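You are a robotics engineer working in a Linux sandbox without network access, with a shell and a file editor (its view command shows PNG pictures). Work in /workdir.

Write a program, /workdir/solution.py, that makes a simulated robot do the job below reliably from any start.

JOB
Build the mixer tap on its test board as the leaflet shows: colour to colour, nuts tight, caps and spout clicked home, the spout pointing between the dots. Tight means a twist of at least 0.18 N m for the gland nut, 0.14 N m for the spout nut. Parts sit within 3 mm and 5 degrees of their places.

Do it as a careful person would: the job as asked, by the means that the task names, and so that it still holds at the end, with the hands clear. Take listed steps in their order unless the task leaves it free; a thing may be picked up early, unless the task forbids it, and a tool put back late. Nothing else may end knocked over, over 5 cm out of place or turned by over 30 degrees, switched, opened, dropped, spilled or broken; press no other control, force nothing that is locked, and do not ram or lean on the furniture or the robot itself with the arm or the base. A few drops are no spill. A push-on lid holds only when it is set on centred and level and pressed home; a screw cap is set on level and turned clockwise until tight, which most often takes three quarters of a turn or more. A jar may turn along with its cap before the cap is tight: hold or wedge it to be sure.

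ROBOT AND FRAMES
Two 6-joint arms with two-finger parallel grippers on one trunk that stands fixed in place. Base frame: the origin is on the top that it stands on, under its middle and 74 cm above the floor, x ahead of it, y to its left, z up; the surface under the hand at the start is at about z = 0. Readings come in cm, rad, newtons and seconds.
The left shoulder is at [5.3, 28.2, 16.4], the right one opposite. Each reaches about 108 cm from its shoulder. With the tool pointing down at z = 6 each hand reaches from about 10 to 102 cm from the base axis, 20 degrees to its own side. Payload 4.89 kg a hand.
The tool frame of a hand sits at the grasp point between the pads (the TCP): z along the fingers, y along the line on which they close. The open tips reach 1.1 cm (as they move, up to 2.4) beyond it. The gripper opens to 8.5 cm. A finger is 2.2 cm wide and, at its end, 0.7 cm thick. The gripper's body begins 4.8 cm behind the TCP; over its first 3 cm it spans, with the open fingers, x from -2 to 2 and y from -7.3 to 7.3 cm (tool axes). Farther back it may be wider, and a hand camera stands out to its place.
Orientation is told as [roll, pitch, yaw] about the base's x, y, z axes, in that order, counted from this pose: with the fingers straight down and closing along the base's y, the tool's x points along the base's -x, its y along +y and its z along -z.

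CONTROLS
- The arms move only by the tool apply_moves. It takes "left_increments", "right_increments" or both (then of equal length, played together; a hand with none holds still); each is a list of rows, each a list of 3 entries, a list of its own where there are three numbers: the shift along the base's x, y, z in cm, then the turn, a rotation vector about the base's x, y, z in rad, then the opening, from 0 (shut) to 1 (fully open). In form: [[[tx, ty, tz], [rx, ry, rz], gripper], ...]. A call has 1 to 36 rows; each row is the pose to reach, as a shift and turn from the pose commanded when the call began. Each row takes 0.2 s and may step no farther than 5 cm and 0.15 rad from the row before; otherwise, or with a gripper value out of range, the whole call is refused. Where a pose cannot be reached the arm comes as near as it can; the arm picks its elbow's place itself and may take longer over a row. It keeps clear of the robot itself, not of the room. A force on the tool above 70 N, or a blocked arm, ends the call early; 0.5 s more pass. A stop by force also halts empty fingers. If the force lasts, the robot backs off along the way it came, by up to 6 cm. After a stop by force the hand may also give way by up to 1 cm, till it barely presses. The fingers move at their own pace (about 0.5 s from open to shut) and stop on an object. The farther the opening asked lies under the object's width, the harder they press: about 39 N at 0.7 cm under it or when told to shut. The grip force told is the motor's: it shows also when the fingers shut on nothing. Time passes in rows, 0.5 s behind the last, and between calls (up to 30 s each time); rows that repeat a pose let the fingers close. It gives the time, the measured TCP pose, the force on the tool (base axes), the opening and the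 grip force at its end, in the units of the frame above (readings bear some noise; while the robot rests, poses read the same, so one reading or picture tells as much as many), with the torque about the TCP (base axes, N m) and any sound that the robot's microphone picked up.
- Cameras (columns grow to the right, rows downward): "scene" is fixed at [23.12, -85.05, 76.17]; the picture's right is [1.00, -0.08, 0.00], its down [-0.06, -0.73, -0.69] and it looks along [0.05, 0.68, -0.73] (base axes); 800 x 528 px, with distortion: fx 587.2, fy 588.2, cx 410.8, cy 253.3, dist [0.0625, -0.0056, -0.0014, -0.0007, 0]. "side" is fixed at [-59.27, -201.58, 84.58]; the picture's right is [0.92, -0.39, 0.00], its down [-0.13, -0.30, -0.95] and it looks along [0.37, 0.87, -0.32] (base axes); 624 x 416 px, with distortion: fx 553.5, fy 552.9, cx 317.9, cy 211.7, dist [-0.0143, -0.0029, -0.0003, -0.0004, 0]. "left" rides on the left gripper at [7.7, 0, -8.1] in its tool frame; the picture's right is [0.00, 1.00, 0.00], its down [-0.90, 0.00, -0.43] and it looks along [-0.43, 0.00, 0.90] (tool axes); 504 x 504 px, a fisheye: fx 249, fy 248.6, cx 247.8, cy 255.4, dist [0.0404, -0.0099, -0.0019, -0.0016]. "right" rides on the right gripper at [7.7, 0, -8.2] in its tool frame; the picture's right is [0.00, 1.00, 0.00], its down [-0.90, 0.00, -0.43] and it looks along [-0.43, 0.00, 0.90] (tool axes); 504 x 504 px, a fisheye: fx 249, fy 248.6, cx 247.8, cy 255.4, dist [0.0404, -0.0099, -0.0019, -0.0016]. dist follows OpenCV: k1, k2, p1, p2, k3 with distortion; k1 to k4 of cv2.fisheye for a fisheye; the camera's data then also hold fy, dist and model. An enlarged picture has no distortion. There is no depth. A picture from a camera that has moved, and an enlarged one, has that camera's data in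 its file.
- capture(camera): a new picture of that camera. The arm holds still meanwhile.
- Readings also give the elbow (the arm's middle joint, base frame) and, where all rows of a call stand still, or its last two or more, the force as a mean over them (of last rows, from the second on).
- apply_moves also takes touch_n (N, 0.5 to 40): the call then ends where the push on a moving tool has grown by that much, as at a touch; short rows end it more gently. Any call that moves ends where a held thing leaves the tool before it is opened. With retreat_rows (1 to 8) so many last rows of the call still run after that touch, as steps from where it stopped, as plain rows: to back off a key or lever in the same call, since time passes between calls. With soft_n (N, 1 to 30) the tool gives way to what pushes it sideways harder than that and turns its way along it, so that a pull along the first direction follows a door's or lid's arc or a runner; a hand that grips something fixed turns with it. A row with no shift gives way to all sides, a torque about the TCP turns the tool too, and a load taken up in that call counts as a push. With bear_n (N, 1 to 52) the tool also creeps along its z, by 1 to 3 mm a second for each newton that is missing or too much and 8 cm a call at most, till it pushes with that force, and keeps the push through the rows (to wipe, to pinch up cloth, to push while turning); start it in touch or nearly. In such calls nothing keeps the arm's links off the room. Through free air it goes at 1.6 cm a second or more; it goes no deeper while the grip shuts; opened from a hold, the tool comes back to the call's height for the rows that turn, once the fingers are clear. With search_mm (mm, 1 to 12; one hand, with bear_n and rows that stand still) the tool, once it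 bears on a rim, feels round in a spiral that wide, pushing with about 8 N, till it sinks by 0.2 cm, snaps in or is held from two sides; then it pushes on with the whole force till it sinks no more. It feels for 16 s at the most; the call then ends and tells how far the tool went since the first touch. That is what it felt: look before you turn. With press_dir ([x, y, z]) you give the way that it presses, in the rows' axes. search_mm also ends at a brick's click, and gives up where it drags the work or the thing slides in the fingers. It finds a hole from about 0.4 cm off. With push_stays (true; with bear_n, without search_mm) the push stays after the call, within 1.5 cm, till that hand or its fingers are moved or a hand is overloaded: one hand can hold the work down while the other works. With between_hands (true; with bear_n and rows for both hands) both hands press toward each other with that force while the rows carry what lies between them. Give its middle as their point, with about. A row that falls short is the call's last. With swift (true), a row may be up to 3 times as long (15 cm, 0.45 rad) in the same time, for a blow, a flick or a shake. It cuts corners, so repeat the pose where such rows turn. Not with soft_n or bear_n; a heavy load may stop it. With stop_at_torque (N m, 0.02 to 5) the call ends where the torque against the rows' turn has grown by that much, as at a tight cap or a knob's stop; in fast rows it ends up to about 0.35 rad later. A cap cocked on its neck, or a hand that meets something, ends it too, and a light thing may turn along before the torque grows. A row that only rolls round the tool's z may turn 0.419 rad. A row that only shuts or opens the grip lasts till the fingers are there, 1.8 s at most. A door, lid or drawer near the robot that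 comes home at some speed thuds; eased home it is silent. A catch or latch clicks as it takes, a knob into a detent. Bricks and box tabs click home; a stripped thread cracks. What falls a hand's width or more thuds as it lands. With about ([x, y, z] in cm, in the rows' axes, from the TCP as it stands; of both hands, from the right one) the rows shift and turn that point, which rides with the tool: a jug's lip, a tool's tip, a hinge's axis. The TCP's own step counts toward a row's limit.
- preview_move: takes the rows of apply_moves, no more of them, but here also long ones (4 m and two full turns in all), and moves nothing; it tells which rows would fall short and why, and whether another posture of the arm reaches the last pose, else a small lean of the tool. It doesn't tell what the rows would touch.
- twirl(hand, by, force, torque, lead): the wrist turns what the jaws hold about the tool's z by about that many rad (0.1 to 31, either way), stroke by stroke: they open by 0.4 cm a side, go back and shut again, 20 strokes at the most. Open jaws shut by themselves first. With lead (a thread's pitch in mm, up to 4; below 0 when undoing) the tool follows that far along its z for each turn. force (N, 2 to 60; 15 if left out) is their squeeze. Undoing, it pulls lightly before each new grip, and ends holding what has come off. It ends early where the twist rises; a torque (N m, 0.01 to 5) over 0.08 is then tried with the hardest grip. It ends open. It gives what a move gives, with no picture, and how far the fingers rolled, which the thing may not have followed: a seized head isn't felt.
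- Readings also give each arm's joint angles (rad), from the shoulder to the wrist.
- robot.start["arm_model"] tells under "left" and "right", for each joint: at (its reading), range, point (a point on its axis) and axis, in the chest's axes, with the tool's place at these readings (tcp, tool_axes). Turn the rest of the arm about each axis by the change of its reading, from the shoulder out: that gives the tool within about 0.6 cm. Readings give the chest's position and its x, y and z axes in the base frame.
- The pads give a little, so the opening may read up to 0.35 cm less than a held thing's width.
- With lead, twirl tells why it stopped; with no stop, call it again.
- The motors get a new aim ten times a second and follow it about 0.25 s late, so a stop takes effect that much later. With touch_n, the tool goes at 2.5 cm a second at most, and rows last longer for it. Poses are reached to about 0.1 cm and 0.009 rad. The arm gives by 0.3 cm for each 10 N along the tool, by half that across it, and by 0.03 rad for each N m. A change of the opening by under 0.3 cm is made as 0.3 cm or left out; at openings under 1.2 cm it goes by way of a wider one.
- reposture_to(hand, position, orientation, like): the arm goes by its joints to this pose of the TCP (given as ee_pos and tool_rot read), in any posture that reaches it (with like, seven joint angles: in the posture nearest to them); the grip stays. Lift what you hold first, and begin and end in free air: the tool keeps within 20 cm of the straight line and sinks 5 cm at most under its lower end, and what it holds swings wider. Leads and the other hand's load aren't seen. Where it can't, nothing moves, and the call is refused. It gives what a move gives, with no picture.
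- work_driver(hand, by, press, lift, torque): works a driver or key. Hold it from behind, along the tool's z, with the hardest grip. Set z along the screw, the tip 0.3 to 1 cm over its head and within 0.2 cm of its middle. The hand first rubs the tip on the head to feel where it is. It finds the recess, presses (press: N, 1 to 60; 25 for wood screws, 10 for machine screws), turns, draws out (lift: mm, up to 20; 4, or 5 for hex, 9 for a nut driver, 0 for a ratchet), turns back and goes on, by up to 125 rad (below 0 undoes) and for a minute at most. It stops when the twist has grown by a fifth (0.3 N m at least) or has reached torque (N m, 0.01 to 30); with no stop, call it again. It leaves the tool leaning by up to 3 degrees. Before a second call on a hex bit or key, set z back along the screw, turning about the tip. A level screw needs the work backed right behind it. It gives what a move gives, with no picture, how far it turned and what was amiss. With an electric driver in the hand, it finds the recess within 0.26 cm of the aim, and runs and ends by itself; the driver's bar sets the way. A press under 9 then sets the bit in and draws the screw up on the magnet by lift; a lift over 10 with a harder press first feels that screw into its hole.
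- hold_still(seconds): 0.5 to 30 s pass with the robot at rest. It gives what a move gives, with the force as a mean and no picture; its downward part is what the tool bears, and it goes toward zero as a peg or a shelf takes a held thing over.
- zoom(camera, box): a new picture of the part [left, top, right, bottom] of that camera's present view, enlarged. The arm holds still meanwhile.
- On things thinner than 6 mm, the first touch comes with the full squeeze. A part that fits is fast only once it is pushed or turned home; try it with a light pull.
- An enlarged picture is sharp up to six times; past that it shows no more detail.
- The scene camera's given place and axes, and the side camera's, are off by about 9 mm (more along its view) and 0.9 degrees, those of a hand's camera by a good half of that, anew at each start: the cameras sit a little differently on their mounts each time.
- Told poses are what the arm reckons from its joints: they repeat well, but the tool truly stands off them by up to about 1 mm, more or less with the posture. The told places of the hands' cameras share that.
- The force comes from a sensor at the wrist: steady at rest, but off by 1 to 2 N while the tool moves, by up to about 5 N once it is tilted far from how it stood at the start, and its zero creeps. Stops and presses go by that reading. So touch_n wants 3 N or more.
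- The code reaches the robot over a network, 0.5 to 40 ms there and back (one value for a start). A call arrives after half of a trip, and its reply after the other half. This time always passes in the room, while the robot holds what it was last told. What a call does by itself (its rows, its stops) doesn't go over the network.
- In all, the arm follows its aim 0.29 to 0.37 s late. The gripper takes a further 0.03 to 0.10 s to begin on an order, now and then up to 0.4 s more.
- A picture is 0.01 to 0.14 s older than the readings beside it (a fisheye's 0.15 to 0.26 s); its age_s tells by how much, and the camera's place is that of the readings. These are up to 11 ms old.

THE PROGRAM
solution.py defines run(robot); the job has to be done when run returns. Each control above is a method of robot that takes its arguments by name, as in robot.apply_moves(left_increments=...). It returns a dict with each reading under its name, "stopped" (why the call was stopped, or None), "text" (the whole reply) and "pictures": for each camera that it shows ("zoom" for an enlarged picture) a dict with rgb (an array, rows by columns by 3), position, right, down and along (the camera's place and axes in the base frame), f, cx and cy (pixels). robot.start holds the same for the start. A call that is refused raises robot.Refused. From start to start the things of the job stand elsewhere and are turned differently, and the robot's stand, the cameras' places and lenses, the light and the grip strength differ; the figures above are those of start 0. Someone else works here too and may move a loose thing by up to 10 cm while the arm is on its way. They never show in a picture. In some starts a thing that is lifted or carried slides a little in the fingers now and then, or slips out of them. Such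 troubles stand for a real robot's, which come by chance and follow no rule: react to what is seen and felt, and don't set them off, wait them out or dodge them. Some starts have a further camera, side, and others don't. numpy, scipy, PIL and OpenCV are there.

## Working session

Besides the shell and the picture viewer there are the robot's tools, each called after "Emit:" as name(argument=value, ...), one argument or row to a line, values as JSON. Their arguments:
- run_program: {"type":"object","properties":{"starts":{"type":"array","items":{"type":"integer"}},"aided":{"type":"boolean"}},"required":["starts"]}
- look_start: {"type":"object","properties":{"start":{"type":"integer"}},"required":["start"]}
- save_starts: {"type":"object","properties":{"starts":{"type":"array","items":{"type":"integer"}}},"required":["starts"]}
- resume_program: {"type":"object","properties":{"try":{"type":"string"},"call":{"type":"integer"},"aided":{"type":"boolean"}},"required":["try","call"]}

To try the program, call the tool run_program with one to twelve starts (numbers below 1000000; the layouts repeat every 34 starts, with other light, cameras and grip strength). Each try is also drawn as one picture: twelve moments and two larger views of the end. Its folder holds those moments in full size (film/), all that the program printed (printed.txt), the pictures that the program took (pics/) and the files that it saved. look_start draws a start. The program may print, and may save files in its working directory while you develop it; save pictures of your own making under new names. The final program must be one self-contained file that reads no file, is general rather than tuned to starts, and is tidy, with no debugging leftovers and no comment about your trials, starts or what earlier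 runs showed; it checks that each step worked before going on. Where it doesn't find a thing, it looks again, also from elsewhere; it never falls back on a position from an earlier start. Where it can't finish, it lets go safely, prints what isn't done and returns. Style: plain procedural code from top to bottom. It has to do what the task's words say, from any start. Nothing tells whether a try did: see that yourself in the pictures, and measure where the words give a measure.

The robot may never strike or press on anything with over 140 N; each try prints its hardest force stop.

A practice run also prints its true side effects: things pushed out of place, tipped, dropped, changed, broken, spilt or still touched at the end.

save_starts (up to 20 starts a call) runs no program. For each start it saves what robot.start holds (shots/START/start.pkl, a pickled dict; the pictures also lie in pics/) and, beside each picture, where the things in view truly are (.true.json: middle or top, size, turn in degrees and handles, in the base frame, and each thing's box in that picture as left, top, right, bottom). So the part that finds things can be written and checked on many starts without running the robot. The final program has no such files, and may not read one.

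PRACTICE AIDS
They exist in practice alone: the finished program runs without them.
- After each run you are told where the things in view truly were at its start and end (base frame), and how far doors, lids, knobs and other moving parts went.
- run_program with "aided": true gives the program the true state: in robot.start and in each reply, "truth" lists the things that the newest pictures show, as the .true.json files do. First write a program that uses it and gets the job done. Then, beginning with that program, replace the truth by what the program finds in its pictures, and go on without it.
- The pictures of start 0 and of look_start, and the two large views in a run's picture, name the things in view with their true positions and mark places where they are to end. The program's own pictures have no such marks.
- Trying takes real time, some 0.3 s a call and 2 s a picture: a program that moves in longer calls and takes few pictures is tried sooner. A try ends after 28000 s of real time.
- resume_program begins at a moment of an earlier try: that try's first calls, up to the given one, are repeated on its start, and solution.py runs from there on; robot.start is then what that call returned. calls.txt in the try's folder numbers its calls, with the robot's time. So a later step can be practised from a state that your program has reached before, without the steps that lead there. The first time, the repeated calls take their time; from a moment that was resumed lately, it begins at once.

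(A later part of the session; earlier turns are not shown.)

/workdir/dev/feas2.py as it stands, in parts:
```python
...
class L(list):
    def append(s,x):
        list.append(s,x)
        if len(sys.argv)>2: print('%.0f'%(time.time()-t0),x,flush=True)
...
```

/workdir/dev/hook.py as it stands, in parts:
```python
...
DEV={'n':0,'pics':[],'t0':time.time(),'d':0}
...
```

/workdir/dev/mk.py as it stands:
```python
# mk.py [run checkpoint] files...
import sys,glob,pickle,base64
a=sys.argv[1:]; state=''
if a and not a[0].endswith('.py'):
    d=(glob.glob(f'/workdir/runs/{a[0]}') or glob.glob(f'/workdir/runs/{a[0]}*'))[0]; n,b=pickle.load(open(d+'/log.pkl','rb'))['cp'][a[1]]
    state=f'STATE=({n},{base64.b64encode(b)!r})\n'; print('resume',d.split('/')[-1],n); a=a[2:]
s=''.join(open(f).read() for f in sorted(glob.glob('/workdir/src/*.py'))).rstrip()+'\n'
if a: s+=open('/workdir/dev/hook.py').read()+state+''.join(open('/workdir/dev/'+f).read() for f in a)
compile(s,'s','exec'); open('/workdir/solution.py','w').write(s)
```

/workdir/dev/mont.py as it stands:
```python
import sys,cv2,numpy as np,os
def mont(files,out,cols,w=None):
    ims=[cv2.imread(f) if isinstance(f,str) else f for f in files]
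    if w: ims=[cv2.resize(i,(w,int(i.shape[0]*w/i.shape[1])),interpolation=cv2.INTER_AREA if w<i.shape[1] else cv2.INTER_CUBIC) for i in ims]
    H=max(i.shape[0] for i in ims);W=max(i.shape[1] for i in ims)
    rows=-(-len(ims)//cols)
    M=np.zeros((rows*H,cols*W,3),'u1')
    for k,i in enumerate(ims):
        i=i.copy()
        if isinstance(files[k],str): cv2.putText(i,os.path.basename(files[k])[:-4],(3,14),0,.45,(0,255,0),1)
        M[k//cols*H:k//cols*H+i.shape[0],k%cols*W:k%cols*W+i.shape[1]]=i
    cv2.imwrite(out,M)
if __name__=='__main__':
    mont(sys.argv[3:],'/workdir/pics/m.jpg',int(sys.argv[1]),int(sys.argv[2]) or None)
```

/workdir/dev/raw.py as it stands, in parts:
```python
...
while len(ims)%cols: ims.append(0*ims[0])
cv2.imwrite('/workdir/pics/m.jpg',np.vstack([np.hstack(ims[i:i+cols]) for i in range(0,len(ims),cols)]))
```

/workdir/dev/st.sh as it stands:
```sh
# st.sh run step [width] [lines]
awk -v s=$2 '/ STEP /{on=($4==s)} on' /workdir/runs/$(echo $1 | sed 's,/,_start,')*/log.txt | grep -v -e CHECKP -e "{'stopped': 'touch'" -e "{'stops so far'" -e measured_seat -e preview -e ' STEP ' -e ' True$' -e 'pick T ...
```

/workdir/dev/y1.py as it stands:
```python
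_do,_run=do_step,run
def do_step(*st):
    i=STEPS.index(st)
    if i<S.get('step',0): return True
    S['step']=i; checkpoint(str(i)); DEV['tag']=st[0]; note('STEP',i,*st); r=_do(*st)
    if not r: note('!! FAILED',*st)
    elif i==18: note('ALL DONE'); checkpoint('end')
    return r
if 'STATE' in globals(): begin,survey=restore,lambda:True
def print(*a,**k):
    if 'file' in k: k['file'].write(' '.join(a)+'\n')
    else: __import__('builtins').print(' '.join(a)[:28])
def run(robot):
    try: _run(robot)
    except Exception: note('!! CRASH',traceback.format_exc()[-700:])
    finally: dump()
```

```bash
cd /workdir && cat src/h_build.py
```

```text
# ---------------------------------------------------------------- fitting a part

# over, base: the shape that marks the part's place, and the height of its foot; the rest are heights of the part's
# foot: entry where it meets the tap, caught where it can no longer fall off, seat where it ends.
# fingers, press: the gap and the force with which the finger tips press it home.
Place = namedtuple("Place", "over base entry caught seat fingers press")
PLACES = {
    "wall rose": Place("union", BOARD_TOP, 6.4, 2.1, 1.8, 2.9, 15),
    "union seal": Place("union", BOARD_TOP, 6.4, 6.2, 5.0, 1.6, 25),
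    "mixer body": Place("union", BOARD_TOP, 6.4, 3.9, 3.6, 1.4, 30),
    "cartridge": Place("end column", 3.6, 9.8, 9.58, 7.0, 0.0, 32),
    "gland nut": Place("end column", 3.6, 14.0, 9.9, 9.2, None, None),
    "spout bush": Place("middle column", 3.6, 9.8, 9.62, 7.4, 1.0, 38),
    "spout ring": Place("spout bush", 7.4, 10.6, 10.42, 9.8, 2.5, 15),
    "spout nut": Place("spout bush", 7.4, 10.6, 9.9, 9.2, None, None),
    "valve cover": Place("gland nut", 9.2, 14.0, 9.8, 9.5, 1.6, 15),
    "cross lever": Place("stem", 7.0, 14.0, 11.8, 11.5, 1.1, 15),
    "index cap": Place("stem", 7.0, 14.0, 13.75, 13.4, 0.0, 50),
    "spout": Place("spout nut", 9.2, 11.2, 8.9, 8.17, None, None),
}
# the leaflet's order: each part, its side (red 1, middle 0, blue -1) and, where it matters, its colour
STEPS = [
    ("wall rose", 1, None), ("wall rose", -1, None), ("union seal", 1, None), ("union seal", -1, None),
    ("mixer body", 0, None), ("cartridge", 1, "red"), ("cartridge", -1, "blue"),
    ("gland nut", 1, None), ("gland nut", -1, None), ("spout bush", 0, None), ("spout ring", 0, None),
    ("spout nut", 0, None), ("valve cover", 1, None), ("valve cover", -1, None),
    ("cross lever", 1, None), ("cross lever", -1, None), ("index cap", 1, "red"), ("index cap", -1, "blue"),
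    ("spout", 0, None),
]
# how far the hand may lean while it fits these parts
STEEPEST = {"mixer body": 0.3, "union seal": 0.3, "index cap": 0.3, "cartridge": 0.3, "spout": 0.8}
PUSH_FITS = ("union seal", "cartridge", "spout bush", "index cap")
FIRST_PUSHES = {"cartridge": 20, "spout bush": 20, "index cap": 3}  # N, while the part is still held
TWISTS = {"gland nut": 0.3, "spout nut": 0.25}  # N m, safely over what counts as tight


def planned_seat(kind, side):
    yaw = PI if kind == "spout" else -S["red side"] * PI / 2
    return on_board(0, side * S["red side"] * SPAN, PLACES[kind].seat, yaw)


def tool_for(seat, hold, height):
    """The tool pose that has the held part over its seat, with its foot at this height."""
    return chain((np.r_[seat[0][:2], height], seat[1]), inverse(hold))


def best_spin(hand, kind, seat, hold, parking):
    """The turn of the part about its axis that leaves the hand most room at the seat; None if none does."""
    count = {"mixer body": 1, "spout": 1, "cross lever": 2}.get(kind, 24)
    spins = [(np.zeros(3), turn(2 * PI * k / count * Z)) for k in range(count)]
    heights = PLACES[kind].caught, PLACES[kind].entry + 2
    tools = [tool_for(chain(seat, spin), hold, height) for height in heights for spin in spins]
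    free = pose_clearance(hand, tools, GRIPS[kind].open, obstacles(hand, on_axis(seat), parking)).reshape(2, -1).min(0)
    merits = [min(room, 2) - 0.3 * abs(polar(hand, tool)[5]) - 9 * (room < 0.1) for room, tool in zip(free, tools)]
    return spins[np.argmax(merits)] if free.max() >= 0.1 else None


def on_axis(seat):
    """The body and the parts that are fitted on the same axis as this seat."""
    return [thing for thing in S["things"] if thing.get("fitted")
            and (thing["kind"] == "mixer body" or length((thing["pose"][0] - seat[0])[:2]) < 1)]


def spin_to_carry(hand, thing, grasp, seat, parking):
    """The best spin at the seat for a thing in this grasp; None if there is no way to fetch it and carry it there."""
    kind, hold, hover = thing["kind"], chain(inverse(grasp), thing["pose"]), hover_over(thing, grasp)
    spin = best_spin(hand, kind, seat, hold, parking)
    if not spin or not has_route(hand, S["aim"][hand], hover, GRIPS[kind].open, obstacles(hand, (), parking)):
        return None
    S["load"][hand] = balls_of(solids_of(thing["shape"], hold)) + [0, 0, 0, 0.25]
    goal = tool_for(chain(seat, spin), hold, PLACES[kind].entry + 1.5)
    clear = has_route(hand, hover, goal, GRIPS[kind].width, obstacles(hand, [thing], parking))
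    S["load"][hand] = np.zeros((0, 4))
    return spin if clear else None


def can_work(hand, seat, parking):
    """Whether the hand can come straight down over the seat."""
    solids = obstacles(hand, on_axis(seat), parking)
    return any(has_route(hand, S["aim"][hand], (seat[0] + 8 * Z, axes), 2, solids)
               for axes in uprights_at(hand, seat[0]))


def plans(things, seat, failed=()):
    """Yields the ways to bring one of these things to the seat, the easiest first: (thing, hand, way to grasp it,
    spin at the seat, parking of the other hand). Ways like those that have failed count as harder."""
    options = []
    for hand in SIDE if things else ():
        if not can_swing(hand, swung_to(hand, 40, 0), swung_to(hand, 40, 2), solids_of(things[0]["shape"], seat)):
            continue  # the part would shut this arm in, where it is in the other's way
        away = length(S["aim"][hand][0] - seat[0]) > length(S["aim"][OTHER[hand]][0] - seat[0])
        for rank, parking in enumerate(parkings(OTHER[hand])):
            if not can_work(hand, seat, parking):
                continue
            ways = [(merit, thing, way) for thing in things for merit, way in grasp_options(hand, thing, parking)
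                    if abs(way[1]) <= STEEPEST.get(thing["kind"], 0.5)]
            for merit, thing, way in ways:
                doubt = sum(0.15 + 0.3 * (abs(wrap(way[0] - yaw)) < 0.5) for other, yaw in failed if other == hand)
                merit += min(thing["fit"], 0.7) - 0.25 * away - 0.05 * rank - doubt
                options.append((merit, thing, hand, way, parking))
            if max([merit for merit, _, _ in ways], default=0) > 1 and rank > 0:
                break
    for _, thing, hand, way, parking in sorted(options, key=lambda option: -option[0])[:200]:
        spin = spin_to_carry(hand, thing, grasp_pose(thing, *way), seat, parking)
        if spin:
            yield thing, hand, way, spin, parking


def choose(things, seat, failed):
    """The first plan that the arms can follow, with the other hand parked for it; or None."""
    for thing, hand, way, spin, parking in islice(plans(things, seat, failed), 40):
        if park(OTHER[hand], [parking]):
            grasp = grasp_pose(thing, *way)
            if S["jaws"][hand] != GRIPS[thing["kind"]].open:
                set_jaws(hand, GRIPS[thing["kind"]].open)
            if way_to(hand, hover_over(thing, grasp), grasp):
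                return thing, hand, way, spin
    return None


def out_of_reach(first):
    """The loose parts of the steps from this one on that couldn't be fetched once the tap has grown to their turn."""
    things, stuck = S["things"], []
    for index, (kind, side, colour) in list(enumerate(STEPS))[first:]:
        used = {earlier for earlier, _, _ in STEPS[:index]} - {kind}
        S["things"] = [thing for thing in things if thing["kind"] not in used]
        S["things"] += [{"kind": earlier, "shape": SHAPES[earlier], "pose": planned_seat(earlier, end), "fitted": True}
                        for earlier, end, _ in STEPS[:index]]
        if side < 1 or colour:
            stuck += [thing for thing in loose(kind, colour)
                      if tilt(thing["pose"]) < 0.1 and not next(plans([thing], planned_seat(kind, side)), None)]
    S["things"] = things
    return stuck


def lay_out(first):
    """Moves the parts that would come to be out of reach to free spots, while that can still be done."""
    for _ in range(3):
        for hand in SIDE:
            park(hand)
        if not any([move_aside(thing) for thing in out_of_reach(first) if thing["kind"] != "spout"]):
            break


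def measured_seat(hand, kind, seat, axes):
    """The seat as close pictures of the tap show it; None if they don't."""
    place, found = PLACES[kind], []
    for along in (SPAN, -SPAN) if kind == "mixer body" else (0,):
        shape, foot = SHAPES[place.over], np.r_[seat[0][:2], place.base] + along * seat[1][:, 0]
        picture = look_down_on(hand, foot + height_of(shape) * Z, 2.7, axes)
        if picture is None:
            return None
        pose, fit = slide_match(shape, (foot, EYE), picture, 0.5)
        if fit < 0.3:
            return None
        found.append(refine(shape, pose, [picture])[0][0])
    axes = turn(heading(found[0] - found[1]) * Z) if len(found) > 1 else seat[1]
    return np.r_[np.mean(found, 0)[:2], place.seat], axes


def still_held(hand, thing):
    """Checks that the thing is in the fingers, and notes how a picture shows it to sit there."""
    hold, fit = swing_seen(hand, thing) if thing["kind"] == "spout" else hold_seen(hand, thing)
    S["slipped"] |= fit < 0.2 and S["reading"][hand + "_grip_force"] < 0.7
    if not holding(hand) or fit < 0.2:
        return holding(hand) and thing["kind"] in SOFT
    thing["hold"] = hold
    top = chain(hold, (height_of(thing["shape"]) * Z, EYE))[0][2]
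    S["slipped"] |= thing["kind"] == "union seal" and top > tip_reach(finger_gap(hand)) + 0.1
    return not S["slipped"]


def set_on(hand, thing, seat, offsets):
    """Lowers the held part onto the tap, at one offset after the other, till it is caught. Tells whether it is."""
    place = PLACES[thing["kind"]]
    lowest = 5.7 if thing["kind"] == "union seal" else place.seat - 0.3
    height = place.entry
    for offset in offsets:
        aim = shifted(seat, offset)
        straight(hand, tool_for(aim, thing["hold"], height + 0.3), 0.7)
        straight(hand, tool_for(aim, thing["hold"], lowest), 0.15, touch_n=4)
        height = chain(told_pose(hand), thing["hold"])[0][2]
        if height > place.caught:
            height = place.caught - 0.15 + push(hand, tool_for(aim, thing["hold"], place.caught - 0.15)[0][2], 10)
        if height <= place.caught or S["slipped"]:
            return not S["slipped"]
        straight(hand, tool_for(aim, thing["hold"], height + 0.3), 0.3)
    straight(hand, tool_for(seat, thing["hold"], place.entry + 1.5), 0.5)
    return False


def tighten(hand, thing):
    """Screws the held nut on till the twist has risen to what it needs. Tells whether it did."""
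    rise(hand, -0.1)
    tight = False
    for _ in range(3):
        stop = act("twirl", hand=hand, by=24, force=20, torque=TWISTS[thing["kind"]], lead=1.5)["stopped"]
        tight = "rose to the torque" in (stop or "")
        if tight:
            break
    S["aim"][hand], S["jaws"][hand] = told_pose(hand), finger_gap(hand)
    return tight


def click_home(hand, spout, seat):
    """Swings the held spout round as its seat asks and pushes it down. Tells whether it has clicked."""
    now = chain(S["aim"][hand], spout["hold"])
    goal = np.r_[seat[0][:2], now[0][2]], seat[1]
    if length(rotvec(now[1] @ goal[1].T)) > 0.02:
        follow(hand, [chain(blend(now, goal, share), inverse(spout["hold"])) for share in np.linspace(0, 1, 30)])
    push(hand, tool_for(seat, spout["hold"], seat[0][2] - 2)[0][2], 20 if "snap" in S["heard"] else 56)
    return "snap" in S["heard"]


def press_home(hand, thing, seat, slack):
    """Presses on the part with the finger tips. Tells whether they came down to where its top belongs."""
    place = PLACES[thing["kind"]]
    top = np.r_[seat[0][:2], place.seat + height_of(thing["shape"]) + tip_reach(place.fingers)]
    set_jaws(hand, place.fingers)
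    rises = place.entry - place.seat + 1.5, max(thing["pose"][0][2] - place.seat, 0) + 1.2
    if not any(travel(hand, (top + up * Z, axes)) for up, axes in product(rises, uprights_at(hand, top))):
        return False
    hover = S["aim"][hand]
    straight(hand, (top, hover[1]), 0.2, touch_n=3)
    short = push(hand, top[2], place.press)
    if thing["kind"] in SOFT:
        set_jaws(hand, place.fingers + 1.5)
    straight(hand, hover, 1.0)
    return abs(short) < slack


def seated(hand, thing, seat, slack):
    """Measures the fitted part from two sides and tells whether it is at its seat."""
    expected = {**thing, "pose": seat}
    pictures = views_of(hand, *focus_of(expected), 2)
    if len(pictures) < 2:
        return False
    pose, fit = measure(expected, pictures, 0.4)
    turned_by = length(rotvec(pose[1] @ seat[1].T))
    return fit > 0.3 and length(pose[0] - seat[0]) < slack + 0.07 and turned_by < 0.07


def deliver(hand, thing, seat):
    """Carries the held part to its seat and sets it on, or else puts it back. Tells whether it is on."""
    for offsets in ([0], [0, *circle(0.12, 0)[::4]], circle(0.25, 0)[2::4]):
        if not (holding(hand) and travel(hand, tool_for(seat, thing["hold"], PLACES[thing["kind"]].entry + 1.5))
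                and still_held(hand, thing)):
            break
        if set_on(hand, thing, seat, offsets):
            return True
    put_back(hand, thing)
    return False


def rests_on(thing, seat):
    """Whether the loose part rests squarely on its seat, so that it only has to be fixed there."""
    askew = thing["kind"] in ("mixer body", "cross lever") and abs(thing["pose"][1][:, 0] @ seat[1][:, 1]) > 0.06
    return tilt(thing["pose"]) < 0.1 and length((thing["pose"][0] - seat[0])[:2]) < 0.3 and not askew


def take_on_tap(hand, thing):
    """Takes hold of a part that sits on the tap, squarely from above. Tells whether it did."""
    set_jaws(hand, GRIPS[thing["kind"]].open)
    for yaw in [0] if thing["kind"] in LONG else [heading(-axes[:, 0]) for axes in uprights_at(hand, thing["pose"][0])]:
        grasp = grasp_pose(thing, yaw)
        if travel(hand, hover_over(thing, grasp, 3)) and straight(hand, grasp, 0.4, touch_n=5):
            set_jaws(hand, GRIPS[thing["kind"]].shut)
            take_hold(hand, thing)
            return True
    return False


def secure(hand, thing, seat, slack):
    """Fixes a part that has been set on the tap, and lets go. Tells whether it sits within slack of its seat."""
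    kind, place, fixed = thing["kind"], PLACES[thing["kind"]], True
    if S["held"][hand] and not place.press:
        off_axis = length(thing["hold"][0][:2]) > 0.15 or thing["hold"][1][2, 2] > -0.999
        if off_axis if kind in TWISTS else thing["hold"][1][2, 2] > -0.98:
            let_go(hand, thing)
            for picture in views_of(hand, *focus_of(thing), 1) if kind == "spout" else ():
                thing["pose"] = spin_match(thing["shape"], (np.r_[seat[0][:2], thing["pose"][0][2]], EYE), picture)
    if not (place.press or S["held"][hand] or take_on_tap(hand, thing)):
        return False
    if kind in TWISTS:
        fixed = tighten(hand, thing)
    elif kind == "spout":
        seat = seat[0], planned_seat(kind, 0)[1]
        fixed = click_home(hand, thing, seat)
    elif S["held"][hand] and kind in FIRST_PUSHES:
        push(hand, tool_for(seat, thing["hold"], place.seat)[0][2], FIRST_PUSHES[kind])
    if S["held"][hand]:
        let_go(hand, thing)
    if kind in PUSH_FITS:
        fixed = press_home(hand, thing, seat, slack)
    if fixed and not seated(hand, thing, seat, slack):
        fixed = bool(place.press) and press_home(hand, thing, seat, slack) and seated(hand, thing, seat, slack)
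    if fixed:
        thing.update(pose=seat, fitted=True)
    return fixed


def fit_part(hand, thing, seat, origin, taken):
    """Sets a part that has been taken on its seat and fixes it. Where it wasn't taken, or that goes wrong, finds
    the part again, and fixes it if it has come to rest on its seat."""
    if not (taken and deliver(hand, thing, seat) and secure(hand, thing, seat, 0.2)):
        thing = look_round(hand, thing, origin)
        if thing and rests_on(thing, seat):
            secure(hand, thing, seat, 0.3)


def raise_spout(spout):
    """Takes the fallen spout from the side and stands it in the tap. Tells whether there was a way."""
    origin, grip, riser = place_of(spout), GRIPS["spout"], spout["pose"][1][:, 2]
    grasps = [grasp for _, grasp, _ in side_grasps(spout, 0, 0) if -0.9 < grasp[1][:, 0] @ riser < -0.65]
    for yaw, hand, grasp in product((PI, 2.3, -2.3, 1.5, -1.5), nearest_hands(origin), grasps):
        seat = on_board(0, 0, PLACES["spout"].seat, yaw)
        for parking in parkings(OTHER[hand]):
            if (pose_clearance(hand, [grasp], grip.open, obstacles(hand, [spout], parking))[0] > 0.1
                    and spin_to_carry(hand, spout, grasp, seat, parking) and park(OTHER[hand], [parking])
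                    and way_to(hand, hover_over(spout, grasp), grasp)):
                set_jaws(hand, grip.open)
                seat = measured_seat(hand, "spout", seat, S["aim"][hand][1])
                if seat:
                    fit_part(hand, spout, seat, origin, take_as_it_lies(hand, spout, grasp, grip.shut))
                return True
    return False


def make_room(things):
    """Brings one of these parts to where it can be taken, or else moves a neighbour that is in the way."""
    movable = [thing for thing in things if thing["kind"] != "spout" or tilt(thing["pose"]) > 0.1]
    return (any(raise_spout(thing) for thing in movable if thing["kind"] == "spout")
            or any(map(move_aside, movable)) or any(map(nudge, movable))
            or any(map(move_aside, neighbours(things[0]))))


def do_step(kind, side, colour):
    """Fetches a part and fits it, starting over where that goes wrong. Tells whether it is fitted."""
    planned, tries, S["heard"], S["shifts"] = planned_seat(kind, side), [], "", 0
    if kind == "mixer body":
        lay_out(STEPS.index((kind, side, colour)) + 1)
    for _ in range(14):
        if not (loose(kind, colour) or search(kind, colour)):
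            return False
        choice = choose([thing for thing in loose(kind, colour) if tilt(thing["pose"]) < 0.1], planned, tries)
        if choice:
            thing, hand, way, spin = choice
            tries.append((hand, way[0]))
            hold, origin = chain(inverse(grasp_pose(thing, *way)), thing["pose"]), place_of(thing)
            yaw = heading(-tool_for(chain(planned, spin), hold, 0)[1][:, 0])
            seat = measured_seat(hand, kind, planned, upright(yaw))
            if seat:
                fit_part(hand, thing, chain(seat, spin), origin, pick(hand, thing, way))
        elif not make_room(loose(kind, colour)):
            return False
        if any(thing["kind"] == kind for thing in on_axis(planned)):
            return True
        if kind == "spout" and "snap" in S["heard"]:
            break
    return False
```

```bash
cd /workdir && cat > dev/y84.py <<'E'
_fp=fit_part
_pk=pick
def pick(h,t,w):
    DEV['all']=t['kind']=='mixer body'
    return _pk(h,t,w)
def look_round(*a): raise RuntimeError('stop here')
_dl=deliver
def deliver(h,t,s):
    r=_dl(h,t,s)
    if t['kind']=='mixer body': raise RuntimeError('stop here')
    return r
E
python dev/mk.py y1.py y84.py; sed -n 1,140p src/g_recover.py
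```

```text
# ---------------------------------------------------------------- parts that have been moved, or have fallen

# where a part that isn't upright is taken from the side: its width there and the height of that on its axis
WAISTS = {
    "wall rose": (5.5, 0.7), "union seal": (2.0, 0.55), "mixer body": (3.2, 5.8), "cartridge": (2.2, 2.2),
    "gland nut": (3.75, 1.0), "spout bush": (2.36, 1.7), "spout ring": (2.5, 0.55), "spout nut": (3.95, 1.3),
    "valve cover": (4.55, 0.8), "cross lever": (6.8, 1.0), "index cap": (1.87, 0.65), "spout": (1.85, 9.4),
}


def oddities(picture):
    """The places on the table or the board where the picture shows something that nothing known accounts for."""
    field = edges_of(picture, 1.5)
    field = field / (field[..., 2:] + 40)
    board = {"shape": SHAPES["board"] + SHAPES["board's trim"], "pose": on_board(0, SPAN, 0)}
    for thing in S["things"] + [board]:
        for piece in thing["shape"]:
            origin, axes = chain(thing["pose"], piece["pose"])
            hull = np.vstack([circle(r + 0.35, z) for r, z in piece["profile"]]) @ axes.T + origin
            cv2.fillConvexPoly(field, cv2.convexHull(np.int32(np.clip(project(picture, hull), -9999, 9999))), 0)
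    eye, axes = camera(picture)
    mean = cv2.GaussianBlur(field, (0, 0), picture["f"] / length(picture["at"] - eye))
    corners = mean[..., 2] - length(mean[..., :2])
    peaks = np.argwhere((corners == cv2.dilate(corners, np.ones((45, 45)))) & (corners > 0.27))
    solids = [one for one in obstacles(picture["hand"], S["things"] + S["missed"]) if one[2] > BOARD_TOP]
    places = []
    for row, column in sorted(peaks, key=lambda peak: -corners[tuple(peak)]):
        ray = axes @ np.r_[([column, row] - picture["centre"]) / picture["f"], 1]
        place = eye + ray * (1 + floor_at(eye + ray * (BOARD_TOP - eye[2]) / ray[2]) - eye[2]) / ray[2]
        ground = colours_at(picture, (place, EYE), circle(4.5, -1))
        if ((place[2] > BOARD_TOP or ground.count("wood") + ground.count("brass") > 9)
                and in_sight(picture, place + circle(1, 0)).all() and not hidden(eye, place, solids)):
            places.append(place)
    return places


def floor_at(place):
    return BOARD_TOP if gaps(np.r_[place[:2], 1, 0][None], S["fixtures"][:1])[0] <= 0 else 0.0


def postures(kind):
    """The axes of the ways in which a part may come to lie."""
    if kind in LONG:
        tilts, steps, about = (0, PI / 2, -PI / 2 if kind == "spout" else PI), 72, X
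    else:
        tilts, steps, about = np.arange(4 if kind in EITHER_WAY_UP else 7) * PI / 6, 24, Y
    return [turn(2 * PI * step / steps * Z) @ turn(angle * about) for angle in tilts
            for step in range(steps if kind in LONG or np.sin(angle) > 0.1 else 1)]


def evidence(shape, pose, pictures):
    """How well the pictures bear out this pose: (the fit summed along the outlines, the mean fit)."""
    fits = np.array([slide_match(shape, pose, picture, 0.03)[1] for picture in pictures])
    return (fits - 0.35) @ [len(outline(shape, pose, picture)[0]) ** 0.5 for picture in pictures], fits.mean()


def best_pose(kind, guesses, pictures):
    """The pose that fits all pictures best, from these guesses and the same turned over: (evidence, pose)."""
    shape, trials = SHAPES[kind], []
    over = 2 * middle_of(shape) * Z, turn(PI * X)
    for guess in guesses + [chain(guess, over) for guess in guesses if kind not in EITHER_WAY_UP]:
        pose = refine(shape, guess, pictures, EYE, EYE, (16, 10, 5, 3))[0]
        for pose in (pose, refine(shape, guess, pictures, turns=(Z,))[0]):
            trials.append((evidence(shape, pose, pictures), pose))
    return max(trials, key=lambda trial: trial[0])


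def has_its_colour(thing, picture):
    kind, shape, pose = thing["kind"], thing["shape"], thing["pose"]
    own = thing["colour"] or SWATCHES.get(kind, SWATCHES["wall rose"])[0][2] + " grey" * (kind in LONG)
    inner = 0.88 * outline(shape, pose, picture)[0] + 0.12 * middle_of(shape)
    return len(inner) > 0 and np.mean([name in own for name in colours_at(picture, pose, inner)]) >= 0.2


def examine(hand, kind, colour, place, floors):
    """Looks closely for a part that rests at this place at one of these heights, however it lies.
    Notes and gives the part, or None."""
    shape = SHAPES[kind]
    size = max(radius_of(kind), height_of(shape) / 2)
    pictures = views_of(hand, np.r_[place[:2], np.mean(floors) + 1], 1.6 * size + 2, 3)
    if len(pictures) < 2:
        return None
    matches = [slide_match(shape, resting(shape, axes, np.r_[place[:2], floor]), pictures[0], 0.8 * size + 0.8)
               for axes in postures(kind) for floor in floors]
    matches.sort(key=lambda match: (0.25 - match[1]) * len(outline(shape, match[0], pictures[0], 0.3)[0]) ** 0.5)
    guesses = [pose for pose, _ in matches[:len(floors) + int(max(4, 2.5 * size))]]
    (proof, fit), pose = best_pose(kind, guesses, pictures)
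    thing = {"kind": kind, "shape": shape, "pose": pose, "colour": colour, "fit": fit}
    place = place_of(thing)
    if ((fit < 0.45 and proof < 7) or not has_its_colour(thing, pictures[0])
            or any(length(place_of(other) - place) < 0.8 for other in known(kind))):
        return None
    floor = floor_at(place) if place[2] > BOARD_TOP - 0.6 else 0.0
    if place[2] < floor + 0.3:
        place[2] = floor
    axes = pose[1] @ turn(PI * X) if kind in EITHER_WAY_UP and tilt(pose) > PI / 2 else pose[1]
    if kind == "mixer body" and sum(band_votes(picture, pose) for picture in pictures) < 0:
        axes = axes @ HALF_TURN[1]
    thing["pose"] = resting(shape, turn(heading(axes[:, 0]) * Z) if tilt((place, axes)) < 0.1 else axes, place)
    S["things"].append(thing)
    return thing


def spot_part(hand, kind, colour, pictures, tried):
    """Examines the places not yet tried at which the pictures may show the part. Gives the part, or None."""
    if kind == "spout" and (known(kind) or find_spout(hand, pictures)):
        return known(kind)[0]
    places = [place_of(thing) for picture in pictures if kind in RINGS for thing in sightings(picture, [kind])
              if all(length(place_of(other) - place_of(thing)) > 1.5 for other in S["things"])]
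    for place in places + [place for picture in pictures for place in oddities(picture)[:4]]:
        if all(length((place - other)[:2]) > 1.5 for other in tried):
            tried.append(place)
            thing = examine(hand, kind, colour, place, [floor_at(place)])
            if thing:
                return thing
    return None


def look_round(hand, thing, origin):
    """Looks for a part where it was last known, on the tap too, round that place and along the way that it came
    from its origin. Gives the part, or None."""
    forget(thing)
    S["missed"] = [] if S["slipped"] else [thing]
    kind, last, tried = thing["kind"], place_of(thing), []
    colour = thing["colour"] if thing["colour"] in ("red", "blue") else None
    set_jaws(hand, 4)
    found = None
    if kind == "spout":
        foot = on_board(0, 0, PLACES[kind].seat)[0]
        for picture in views_of(hand, foot + 12 * Z, 13, 1) if length(thing["pose"][0] - foot) < 4 else ():
            found = spout_on(picture, foot, 0.1)
            S["things"] += [found] if found else []
    elif min(length((on_board(0, y, 0)[0] - last)[:2]) for y in (-SPAN, 0, SPAN)) < 2.5:
        found = examine(hand, kind, colour, last, np.arange(PLACES[kind].seat, PLACES[kind].entry + 0.3, 0.7))
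    for place in [last, origin, (last + origin) / 2, *(last + circle(16, 0)[::4])]:
        found = found or spot_part(hand, kind, colour, views_of(hand, np.r_[place[:2], 1], 15, 1), tried)
    S["missed"] = []
    if found and tilt(found["pose"]) > 0.1:
        find_neighbours(hand, found)
    return found
```

Emit:
run_program(
  starts=[84],
)

```text
start 84: the program ran to its end; ended at 272 s after 157 calls; force stops 0; side effects: none; picture: runs/067_start84/film.png
truly, at the start (base frame, cm): mixer body middle [35.3, 50.8, 3.1], turned 173.0 degrees; wall rose middle [18.4, -41.7, 0.8], turned -67.0 degrees; union seal middle [22.6, -31.2, 0.4], turned -71.0 degrees; red cartridge middle [19.2, -4.8, 3.5], turned 63.0 degrees; valve cover middle [48.6, 26.1, 1.0], turned -120.0 degrees; cross lever middle [35.4, -45.0, 0.9], turned -161.0 degrees; wall rose middle [38.9, -28.1, 0.8], turned 150.0 degrees; union seal middle [43.8, -41.1, 0.4], turned -150.0 degrees; blue cartridge middle [19.0, -15.9, 3.5], turned 170.0 degrees; valve cover middle [46.9, -3.9, 1.0], turned -171.0 degrees; cross lever middle [23.2, -21.7, 0.9], turned -161.0 degrees; spout bush middle [50.0, -39.4, 1.6], turned -120.0 degrees; spout ring middle [44.6, -20.2, 0.4], turned 136.0 degrees; gland nut middle [19.7, 11.2, 0.7], turned -153.0 degrees; red index cap middle [34.2, 25.1, 0.6], turned -98.0 degrees; gland nut middle [46.4, 9.1, 0.7], turned -129.0 degrees
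truly, at the end (base frame, cm): mixer body middle [35.3, 50.8, 3.1], turned 173.0 degrees; wall rose middle [18.4, -41.7, 0.8], turned -67.0 degrees; union seal middle [22.6, -31.2, 0.4], turned -71.0 degrees; red cartridge middle [19.2, -4.8, 3.5], turned 63.0 degrees; valve cover middle [48.6, 26.1, 1.0], turned -120.0 degrees; cross lever middle [35.4, -45.0, 0.9], turned -161.0 degrees; wall rose middle [43.3, -16.0, 0.8], turned -12.0 degrees; union seal middle [43.8, -41.1, 0.4], turned -150.0 degrees; blue cartridge middle [19.0, -15.9, 3.5], turned 170.0 degrees; valve cover middle [46.9, -3.9, 1.0], turned -171.0 degrees; cross lever middle [23.2, -21.7, 0.9], turned -161.0 degrees; spout bush middle [50.0, -39.4, 1.6], turned -120.0 degrees; spout ring middle [45.3, -21.5, 0.4], turned 128.0 degrees; gland nut middle [19.7, 11.2, 0.7], turned -153.0 degrees; red index cap middle [34.2, 25.1, 0.6], turned -98.0 degrees; gland nut middle [46.4, 9.1, 0.7], turned -129.0 degrees
```

```bash
cd /workdir && sed -i '/^def look_round/d' dev/y84.py && python dev/mk.py 067_start84 0 y1.py y84.py; cd dev; sh st.sh 067/84 0 200 12
```

```text
resume 067_start84 138
[140 p56] choose (wrose(38.9,-28.1 0.87) left (5.11 0 0 0) ([0.00 0.00 0.00] <120.0 0.0 0.0>))
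[149 p59] measure (([38.95 -28.10 0.04] <0.0 0.0 0.0>) 0.81)
[155 p59] !! l apply [35.86 -7.87 10.03] F [0.40 -0.40 -0.30] g 4.60 {'stopped': 'the held thing left the tool'}
[155 p59]   no travel left ([31.57 2.51 10.05] d<-37.5 0.0 0.0>)
[157 p59] put_back None
[157 p59] !! deliver False
[157 p59] !! CRASH ^^^^^^^^^^^^^
  File "solution.py", line 2113, in do_step
    S['step']=i; checkpoint(str(i)); DEV['tag']=st[0]; note('STEP',i,*st); r=_do(*st)
                                                                             ~~~^^^^^
  File "solution.py", line 1998, in do_step
    fit_part(hand, thing, chain(seat, spin), origin, pick(hand, thing, way))
```

Emit:
resume_program(
  try="067_start84",
  call=138,
)

```text
start 84: the program ran to its end; ended at 726 s after 271 calls; force stops 0; side effects: tap body is still touched; picture: runs/068_start84/film.png
truly, at the start (base frame, cm): mixer body middle [35.3, 50.8, 3.1], turned 173.0 degrees; wall rose middle [18.4, -41.7, 0.8], turned -67.0 degrees; union seal middle [22.6, -31.2, 0.4], turned -71.0 degrees; red cartridge middle [19.2, -4.8, 3.5], turned 63.0 degrees; valve cover middle [48.6, 26.1, 1.0], turned -120.0 degrees; cross lever middle [35.4, -45.0, 0.9], turned -161.0 degrees; wall rose middle [38.9, -28.1, 0.8], turned 150.0 degrees; union seal middle [43.8, -41.1, 0.4], turned -150.0 degrees; blue cartridge middle [19.0, -15.9, 3.5], turned 170.0 degrees; valve cover middle [46.9, -3.9, 1.0], turned -171.0 degrees; cross lever middle [23.2, -21.7, 0.9], turned -161.0 degrees; spout bush middle [50.0, -39.4, 1.6], turned -120.0 degrees; spout ring middle [44.6, -20.2, 0.4], turned 136.0 degrees; gland nut middle [19.7, 11.2, 0.7], turned -153.0 degrees; red index cap middle [34.2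, 25.1, 0.6], turned -98.0 degrees; gland nut middle [46.4, 9.1, 0.7], turned -129.0 degrees
truly, at the end (base frame, cm): mixer body middle [31.5, -5.0, 6.7], turned -90.0 degrees; wall rose middle [31.5, 2.5, 2.6], turned 69.0 degrees; union seal middle [31.5, 2.4, 5.4], turned -41.0 degrees; red cartridge middle [19.2, -4.8, 3.5], turned 63.0 degrees; valve cover middle [48.6, 26.1, 1.0], turned -120.0 degrees; cross lever middle [35.4, -45.0, 0.9], turned -161.0 degrees; wall rose middle [31.5, -12.5, 2.6], turned -77.0 degrees; union seal middle [31.5, -12.5, 5.4], turned -120.0 degrees; blue cartridge middle [19.0, -15.9, 3.5], turned 170.0 degrees; valve cover middle [46.9, -3.9, 1.0], turned -171.0 degrees; cross lever middle [23.2, -21.7, 0.9], turned -161.0 degrees; spout bush middle [50.0, -39.4, 1.6], turned -120.0 degrees; spout ring middle [44.6, -20.2, 0.4], turned 136.0 degrees; gland nut middle [19.7, 11.2, 0.7], turned -153.0 degrees; red index cap middle [34.2, 25.1, 0.6], turned -98.0 degrees; gland nut middle [46.4, 9.1, 0.7], turned -129.0 degrees
```

```bash
cd /workdir/dev; awk '/ STEP /{on=($4==4)} on' ../runs/068_start84/log.txt | cut -c1-170 | head -30; grep -n "left the tool" ../runs/068_start84/log.txt | cut -c1-150; cat lib.py | head -60; cat ../runs/066_start84/pics/376_zoom.json
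```

```text
[375 p36] STEP 4 mixer body 0 None
[379 p36] out_of_reach ()
[381 p36] choose (mbody(35.3,50.9 y173 0.78) left (3.14 0 0 0) ([0.00 0.00 0.00] <0.0 0.0 0.0>))
[390 p38] measured_seat ([31.55 -5.01 3.60] <-90.0 0.0 0.0>) 0.53
[392 p38]   l apply [42.57 49.30 23.04] F [1.10 0.40 0.40] g 5.02 {}
[393 p38]   l apply [42.61 49.29 17.81] F [0.80 1.10 0.60] g 5.02 {}
[396 p39]   l apply [35.37 50.94 9.91] F [0.90 0.70 0.20] g 5.02 {}
[397 p40] measure (([35.35 50.89 0.02] <173.2 0.0 0.0>) 0.67)
[398 p40]   l apply [35.37 50.94 9.91] F [0.90 0.90 0.20] g 5.02 {}
[399 p40]   l apply [35.39 50.88 5.29] F [1.10 0.70 0.10] g 5.02 {}
[400 p40]   l apply [35.38 50.87 5.29] F [1.40 -0.40 0.90] g 3.80 {}
[401 p40]   l apply [35.39 50.87 9.94] F [1.00 0.40 -5.50] g 3.80 {}
[401 p40] lift True
[401 p40] pick True 0.67
[403 p40]   l apply [45.34 27.09 29.14] F [0.90 1.10 -5.40] g 3.80 {}
[404 p40]   l apply [31.56 -5.03 18.48] F [1.20 0.50 -4.90] g 3.80 {}
[405 p40]   l apply [31.59 -5.01 13.18] F [0.80 0.80 -5.00] g 3.80 {}
[406 p41] hold_seen (([0.00 0.00 5.28] d<180.0 0.0 0.0>) 0.65) nominal ([0.00 0.00 5.28] d<180.0 0.0 0.0>) g 3.80 40.30
[406 p41] still_held True ([0.00 0.00 5.28] d<180.0 0.0 0.0>)
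[407 p41]   l apply [31.59 -4.99 12.00] F [0.50 0.70 -4.60] g 3.80 {}
[408 p41]   l apply [31.54 -5.03 8.83] F [0.40 0.80 -1.90] g 3.80 {}
[409 p41]   l apply [31.52 -5.01 8.84] F [0.80 0.80 -4.40] g 3.80 {'stopped': 'touch'}
[409 p41] set_on True
[409 p41] deliver True
[409 p41] !! CRASH ]=st[0]; note('STEP',i,*st); r=_do(*st)
                                                                             ~~~^^^^^
  File "solution.py", line 1998, in do_step
    fit_part(hand, thing, chain(seat, spin), origin, pick(hand, thing, way))
    ~~~~~~~~^^^^^^^^^^^^^^^^^^^^^^^^^^^^^^^^^^^^^^^^^^^^^^^^^^^^^^^^^^^^^^^^
  File "solution.py", line 1950, in fit_part
8:[155 p2] !! l apply [35.86 -7.92 10.02] F [1.10 0.00 -0.10] g 4.60 {'stopped': 'the held thing left the tool'}
import glob,sys,pickle,time,json
sys.path.insert(0,'/workdir/dev')
src=''.join(open(f).read() for f in sorted(glob.glob('/workdir/src/*.py')))
open('/tmp/sol_all.py','w').write(src)
exec(compile(src,'/tmp/sol_all.py','exec'))
np.set_printoptions(suppress=True,precision=3,linewidth=200)
from mont import mont
def overlay(pic,items,text='',k=1):
    im=cv2.resize(pic['rgb'][...,::-1],None,fx=k,fy=k,interpolation=cv2.INTER_CUBIC)
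    for shape,pose in items:
        P,T=outline(shape,pose,pic,.12)
        if len(P):
            for u in drawn(pic,pose,P,T)[0]: cv2.circle(im,tuple(((u+.5)*k-.5).round().astype(int).tolist()),1 if k>1 else 0,(255,0,255),-1)
    cv2.putText(im,text,(4,20),0,.6,(0,255,0),2)
    return im
def rundir(run):
    return sorted(glob.glob('/workdir/runs/*'))[-1] if run=='last' else (glob.glob(f'/workdir/runs/{run}') or glob.glob(f'/workdir/runs/{run}*'))[0]
def loadrun(run):
    d=rundir(run); D=pickle.load(open(d+'/log.pkl','rb'))
    F=sorted([f for f in glob.glob(d+'/pics/*_zoom.png') if '/000_' not in f],key=lambda f:int(f.split('/')[-1].split('_')[0]))
    F=F[-len(D['pics']):]
    class Lazy(dict):
        def __missing__(s,k):
            if k!='rgb': raise KeyError(k)
            s[k]=cv2.imread(s['file'])[...,::-1].copy(); return s[k]
    D['pics']=[Lazy(p,file=f,edges={}) for p,f in zip(D['pics'],F)]
    S['mount']=D['mount']; S['fix']=D.get('fix')
    return D
def loadstate(run,name):
    import zlib
    S.update(pickle.loads(zlib.decompress(pickle.load(open(rundir(run)+'/log.pkl','rb'))['cp'][name][1])),missed=[],shifts=0)
def parked(h,az=2.4):
    p=arm_points(h,np.array([[44,az*SIDE[h],44,0,0,0]])); return p[3][0],p[4][0]
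def profile(V,c,rs,zs,n=12,z0=0):
    from scipy.ndimage import maximum_filter
    a=np.linspace(0,2*PI,72,endpoint=False); R,Zz,A=np.meshgrid(rs,zs,a,indexing='ij'); out=[]
    for p in V:
        uv=project(p,np.stack([c[0]+R*np.cos(A),c[1]+R*np.sin(A),Zz+z0],-1)); t=unit(np.roll(uv,1,2)-np.roll(uv,-1,2))
        f=sample(edge_field(p['rgb'],1.),uv.reshape(-1,72,2)).reshape(*R.shape,3)
        out.append(np.maximum((-f[...,0]*(t[...,0]**2-t[...,1]**2)-f[...,1]*2*t[...,0]*t[...,1])/(f[...,2]+60),0).mean(-1))
    m=np.mean(out,0); pk=sorted(np.argwhere(m==maximum_filter(m,5)),key=lambda k:-m[tuple(k)])[:n]
    return ' '.join(f'(r{rs[i]:.2f} z{zs[j]:.2f} {m[i,j]:.2f})' for i,j in pk)
{"position": [37.57, 47.43, 31.14], "right": [-0.0196, 0.9998, -0.0001], "down": [0.9027, 0.0178, 0.4298], "along": [0.4298, 0.0083, -0.9029], "f": 332.9, "cx": 248.7, "cy": 486.1, "age_s": 0.235}
```

```bash
cd /workdir && ls runs/066_start79/film | head -20; cat > dev/ends.py <<'E'
# ends.py run starts... -> pics/m.jpg with the last two zooms of each run
import sys,glob,os,cv2,numpy as np
ims=[];w=250
for s in sys.argv[2:]:
    fs=sorted((int(os.path.basename(f).split('_')[0]),f) for f in glob.glob(f'/workdir/runs/{sys.argv[1]}_start{s}/pics/*.png'))
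    for n,f in fs[-2:]:
        im=cv2.resize(cv2.imread(f),(w,w),interpolation=cv2.INTER_AREA); cv2.putText(im,s,(3,16),0,0.6,(0,0,255),2); ims.append(im)
while len(ims)%6: ims.append(0*ims[0])
cv2.imwrite('/workdir/pics/m.jpg',np.vstack([np.hstack(ims[i:i+6]) for i in range(0,len(ims),6)]),[1,92])
E
python dev/ends.py 066 79 80 81 82 83 85 86 88 89 90 91
```

```text
00_0s.png
01_39s.png
02_87s.png
03_157s.png
04_250s.png
05_348s.png
06_492s.png
07_686s.png
08_991s.png
09_1232s.png
10_1440s.png
11_1654s.png
```

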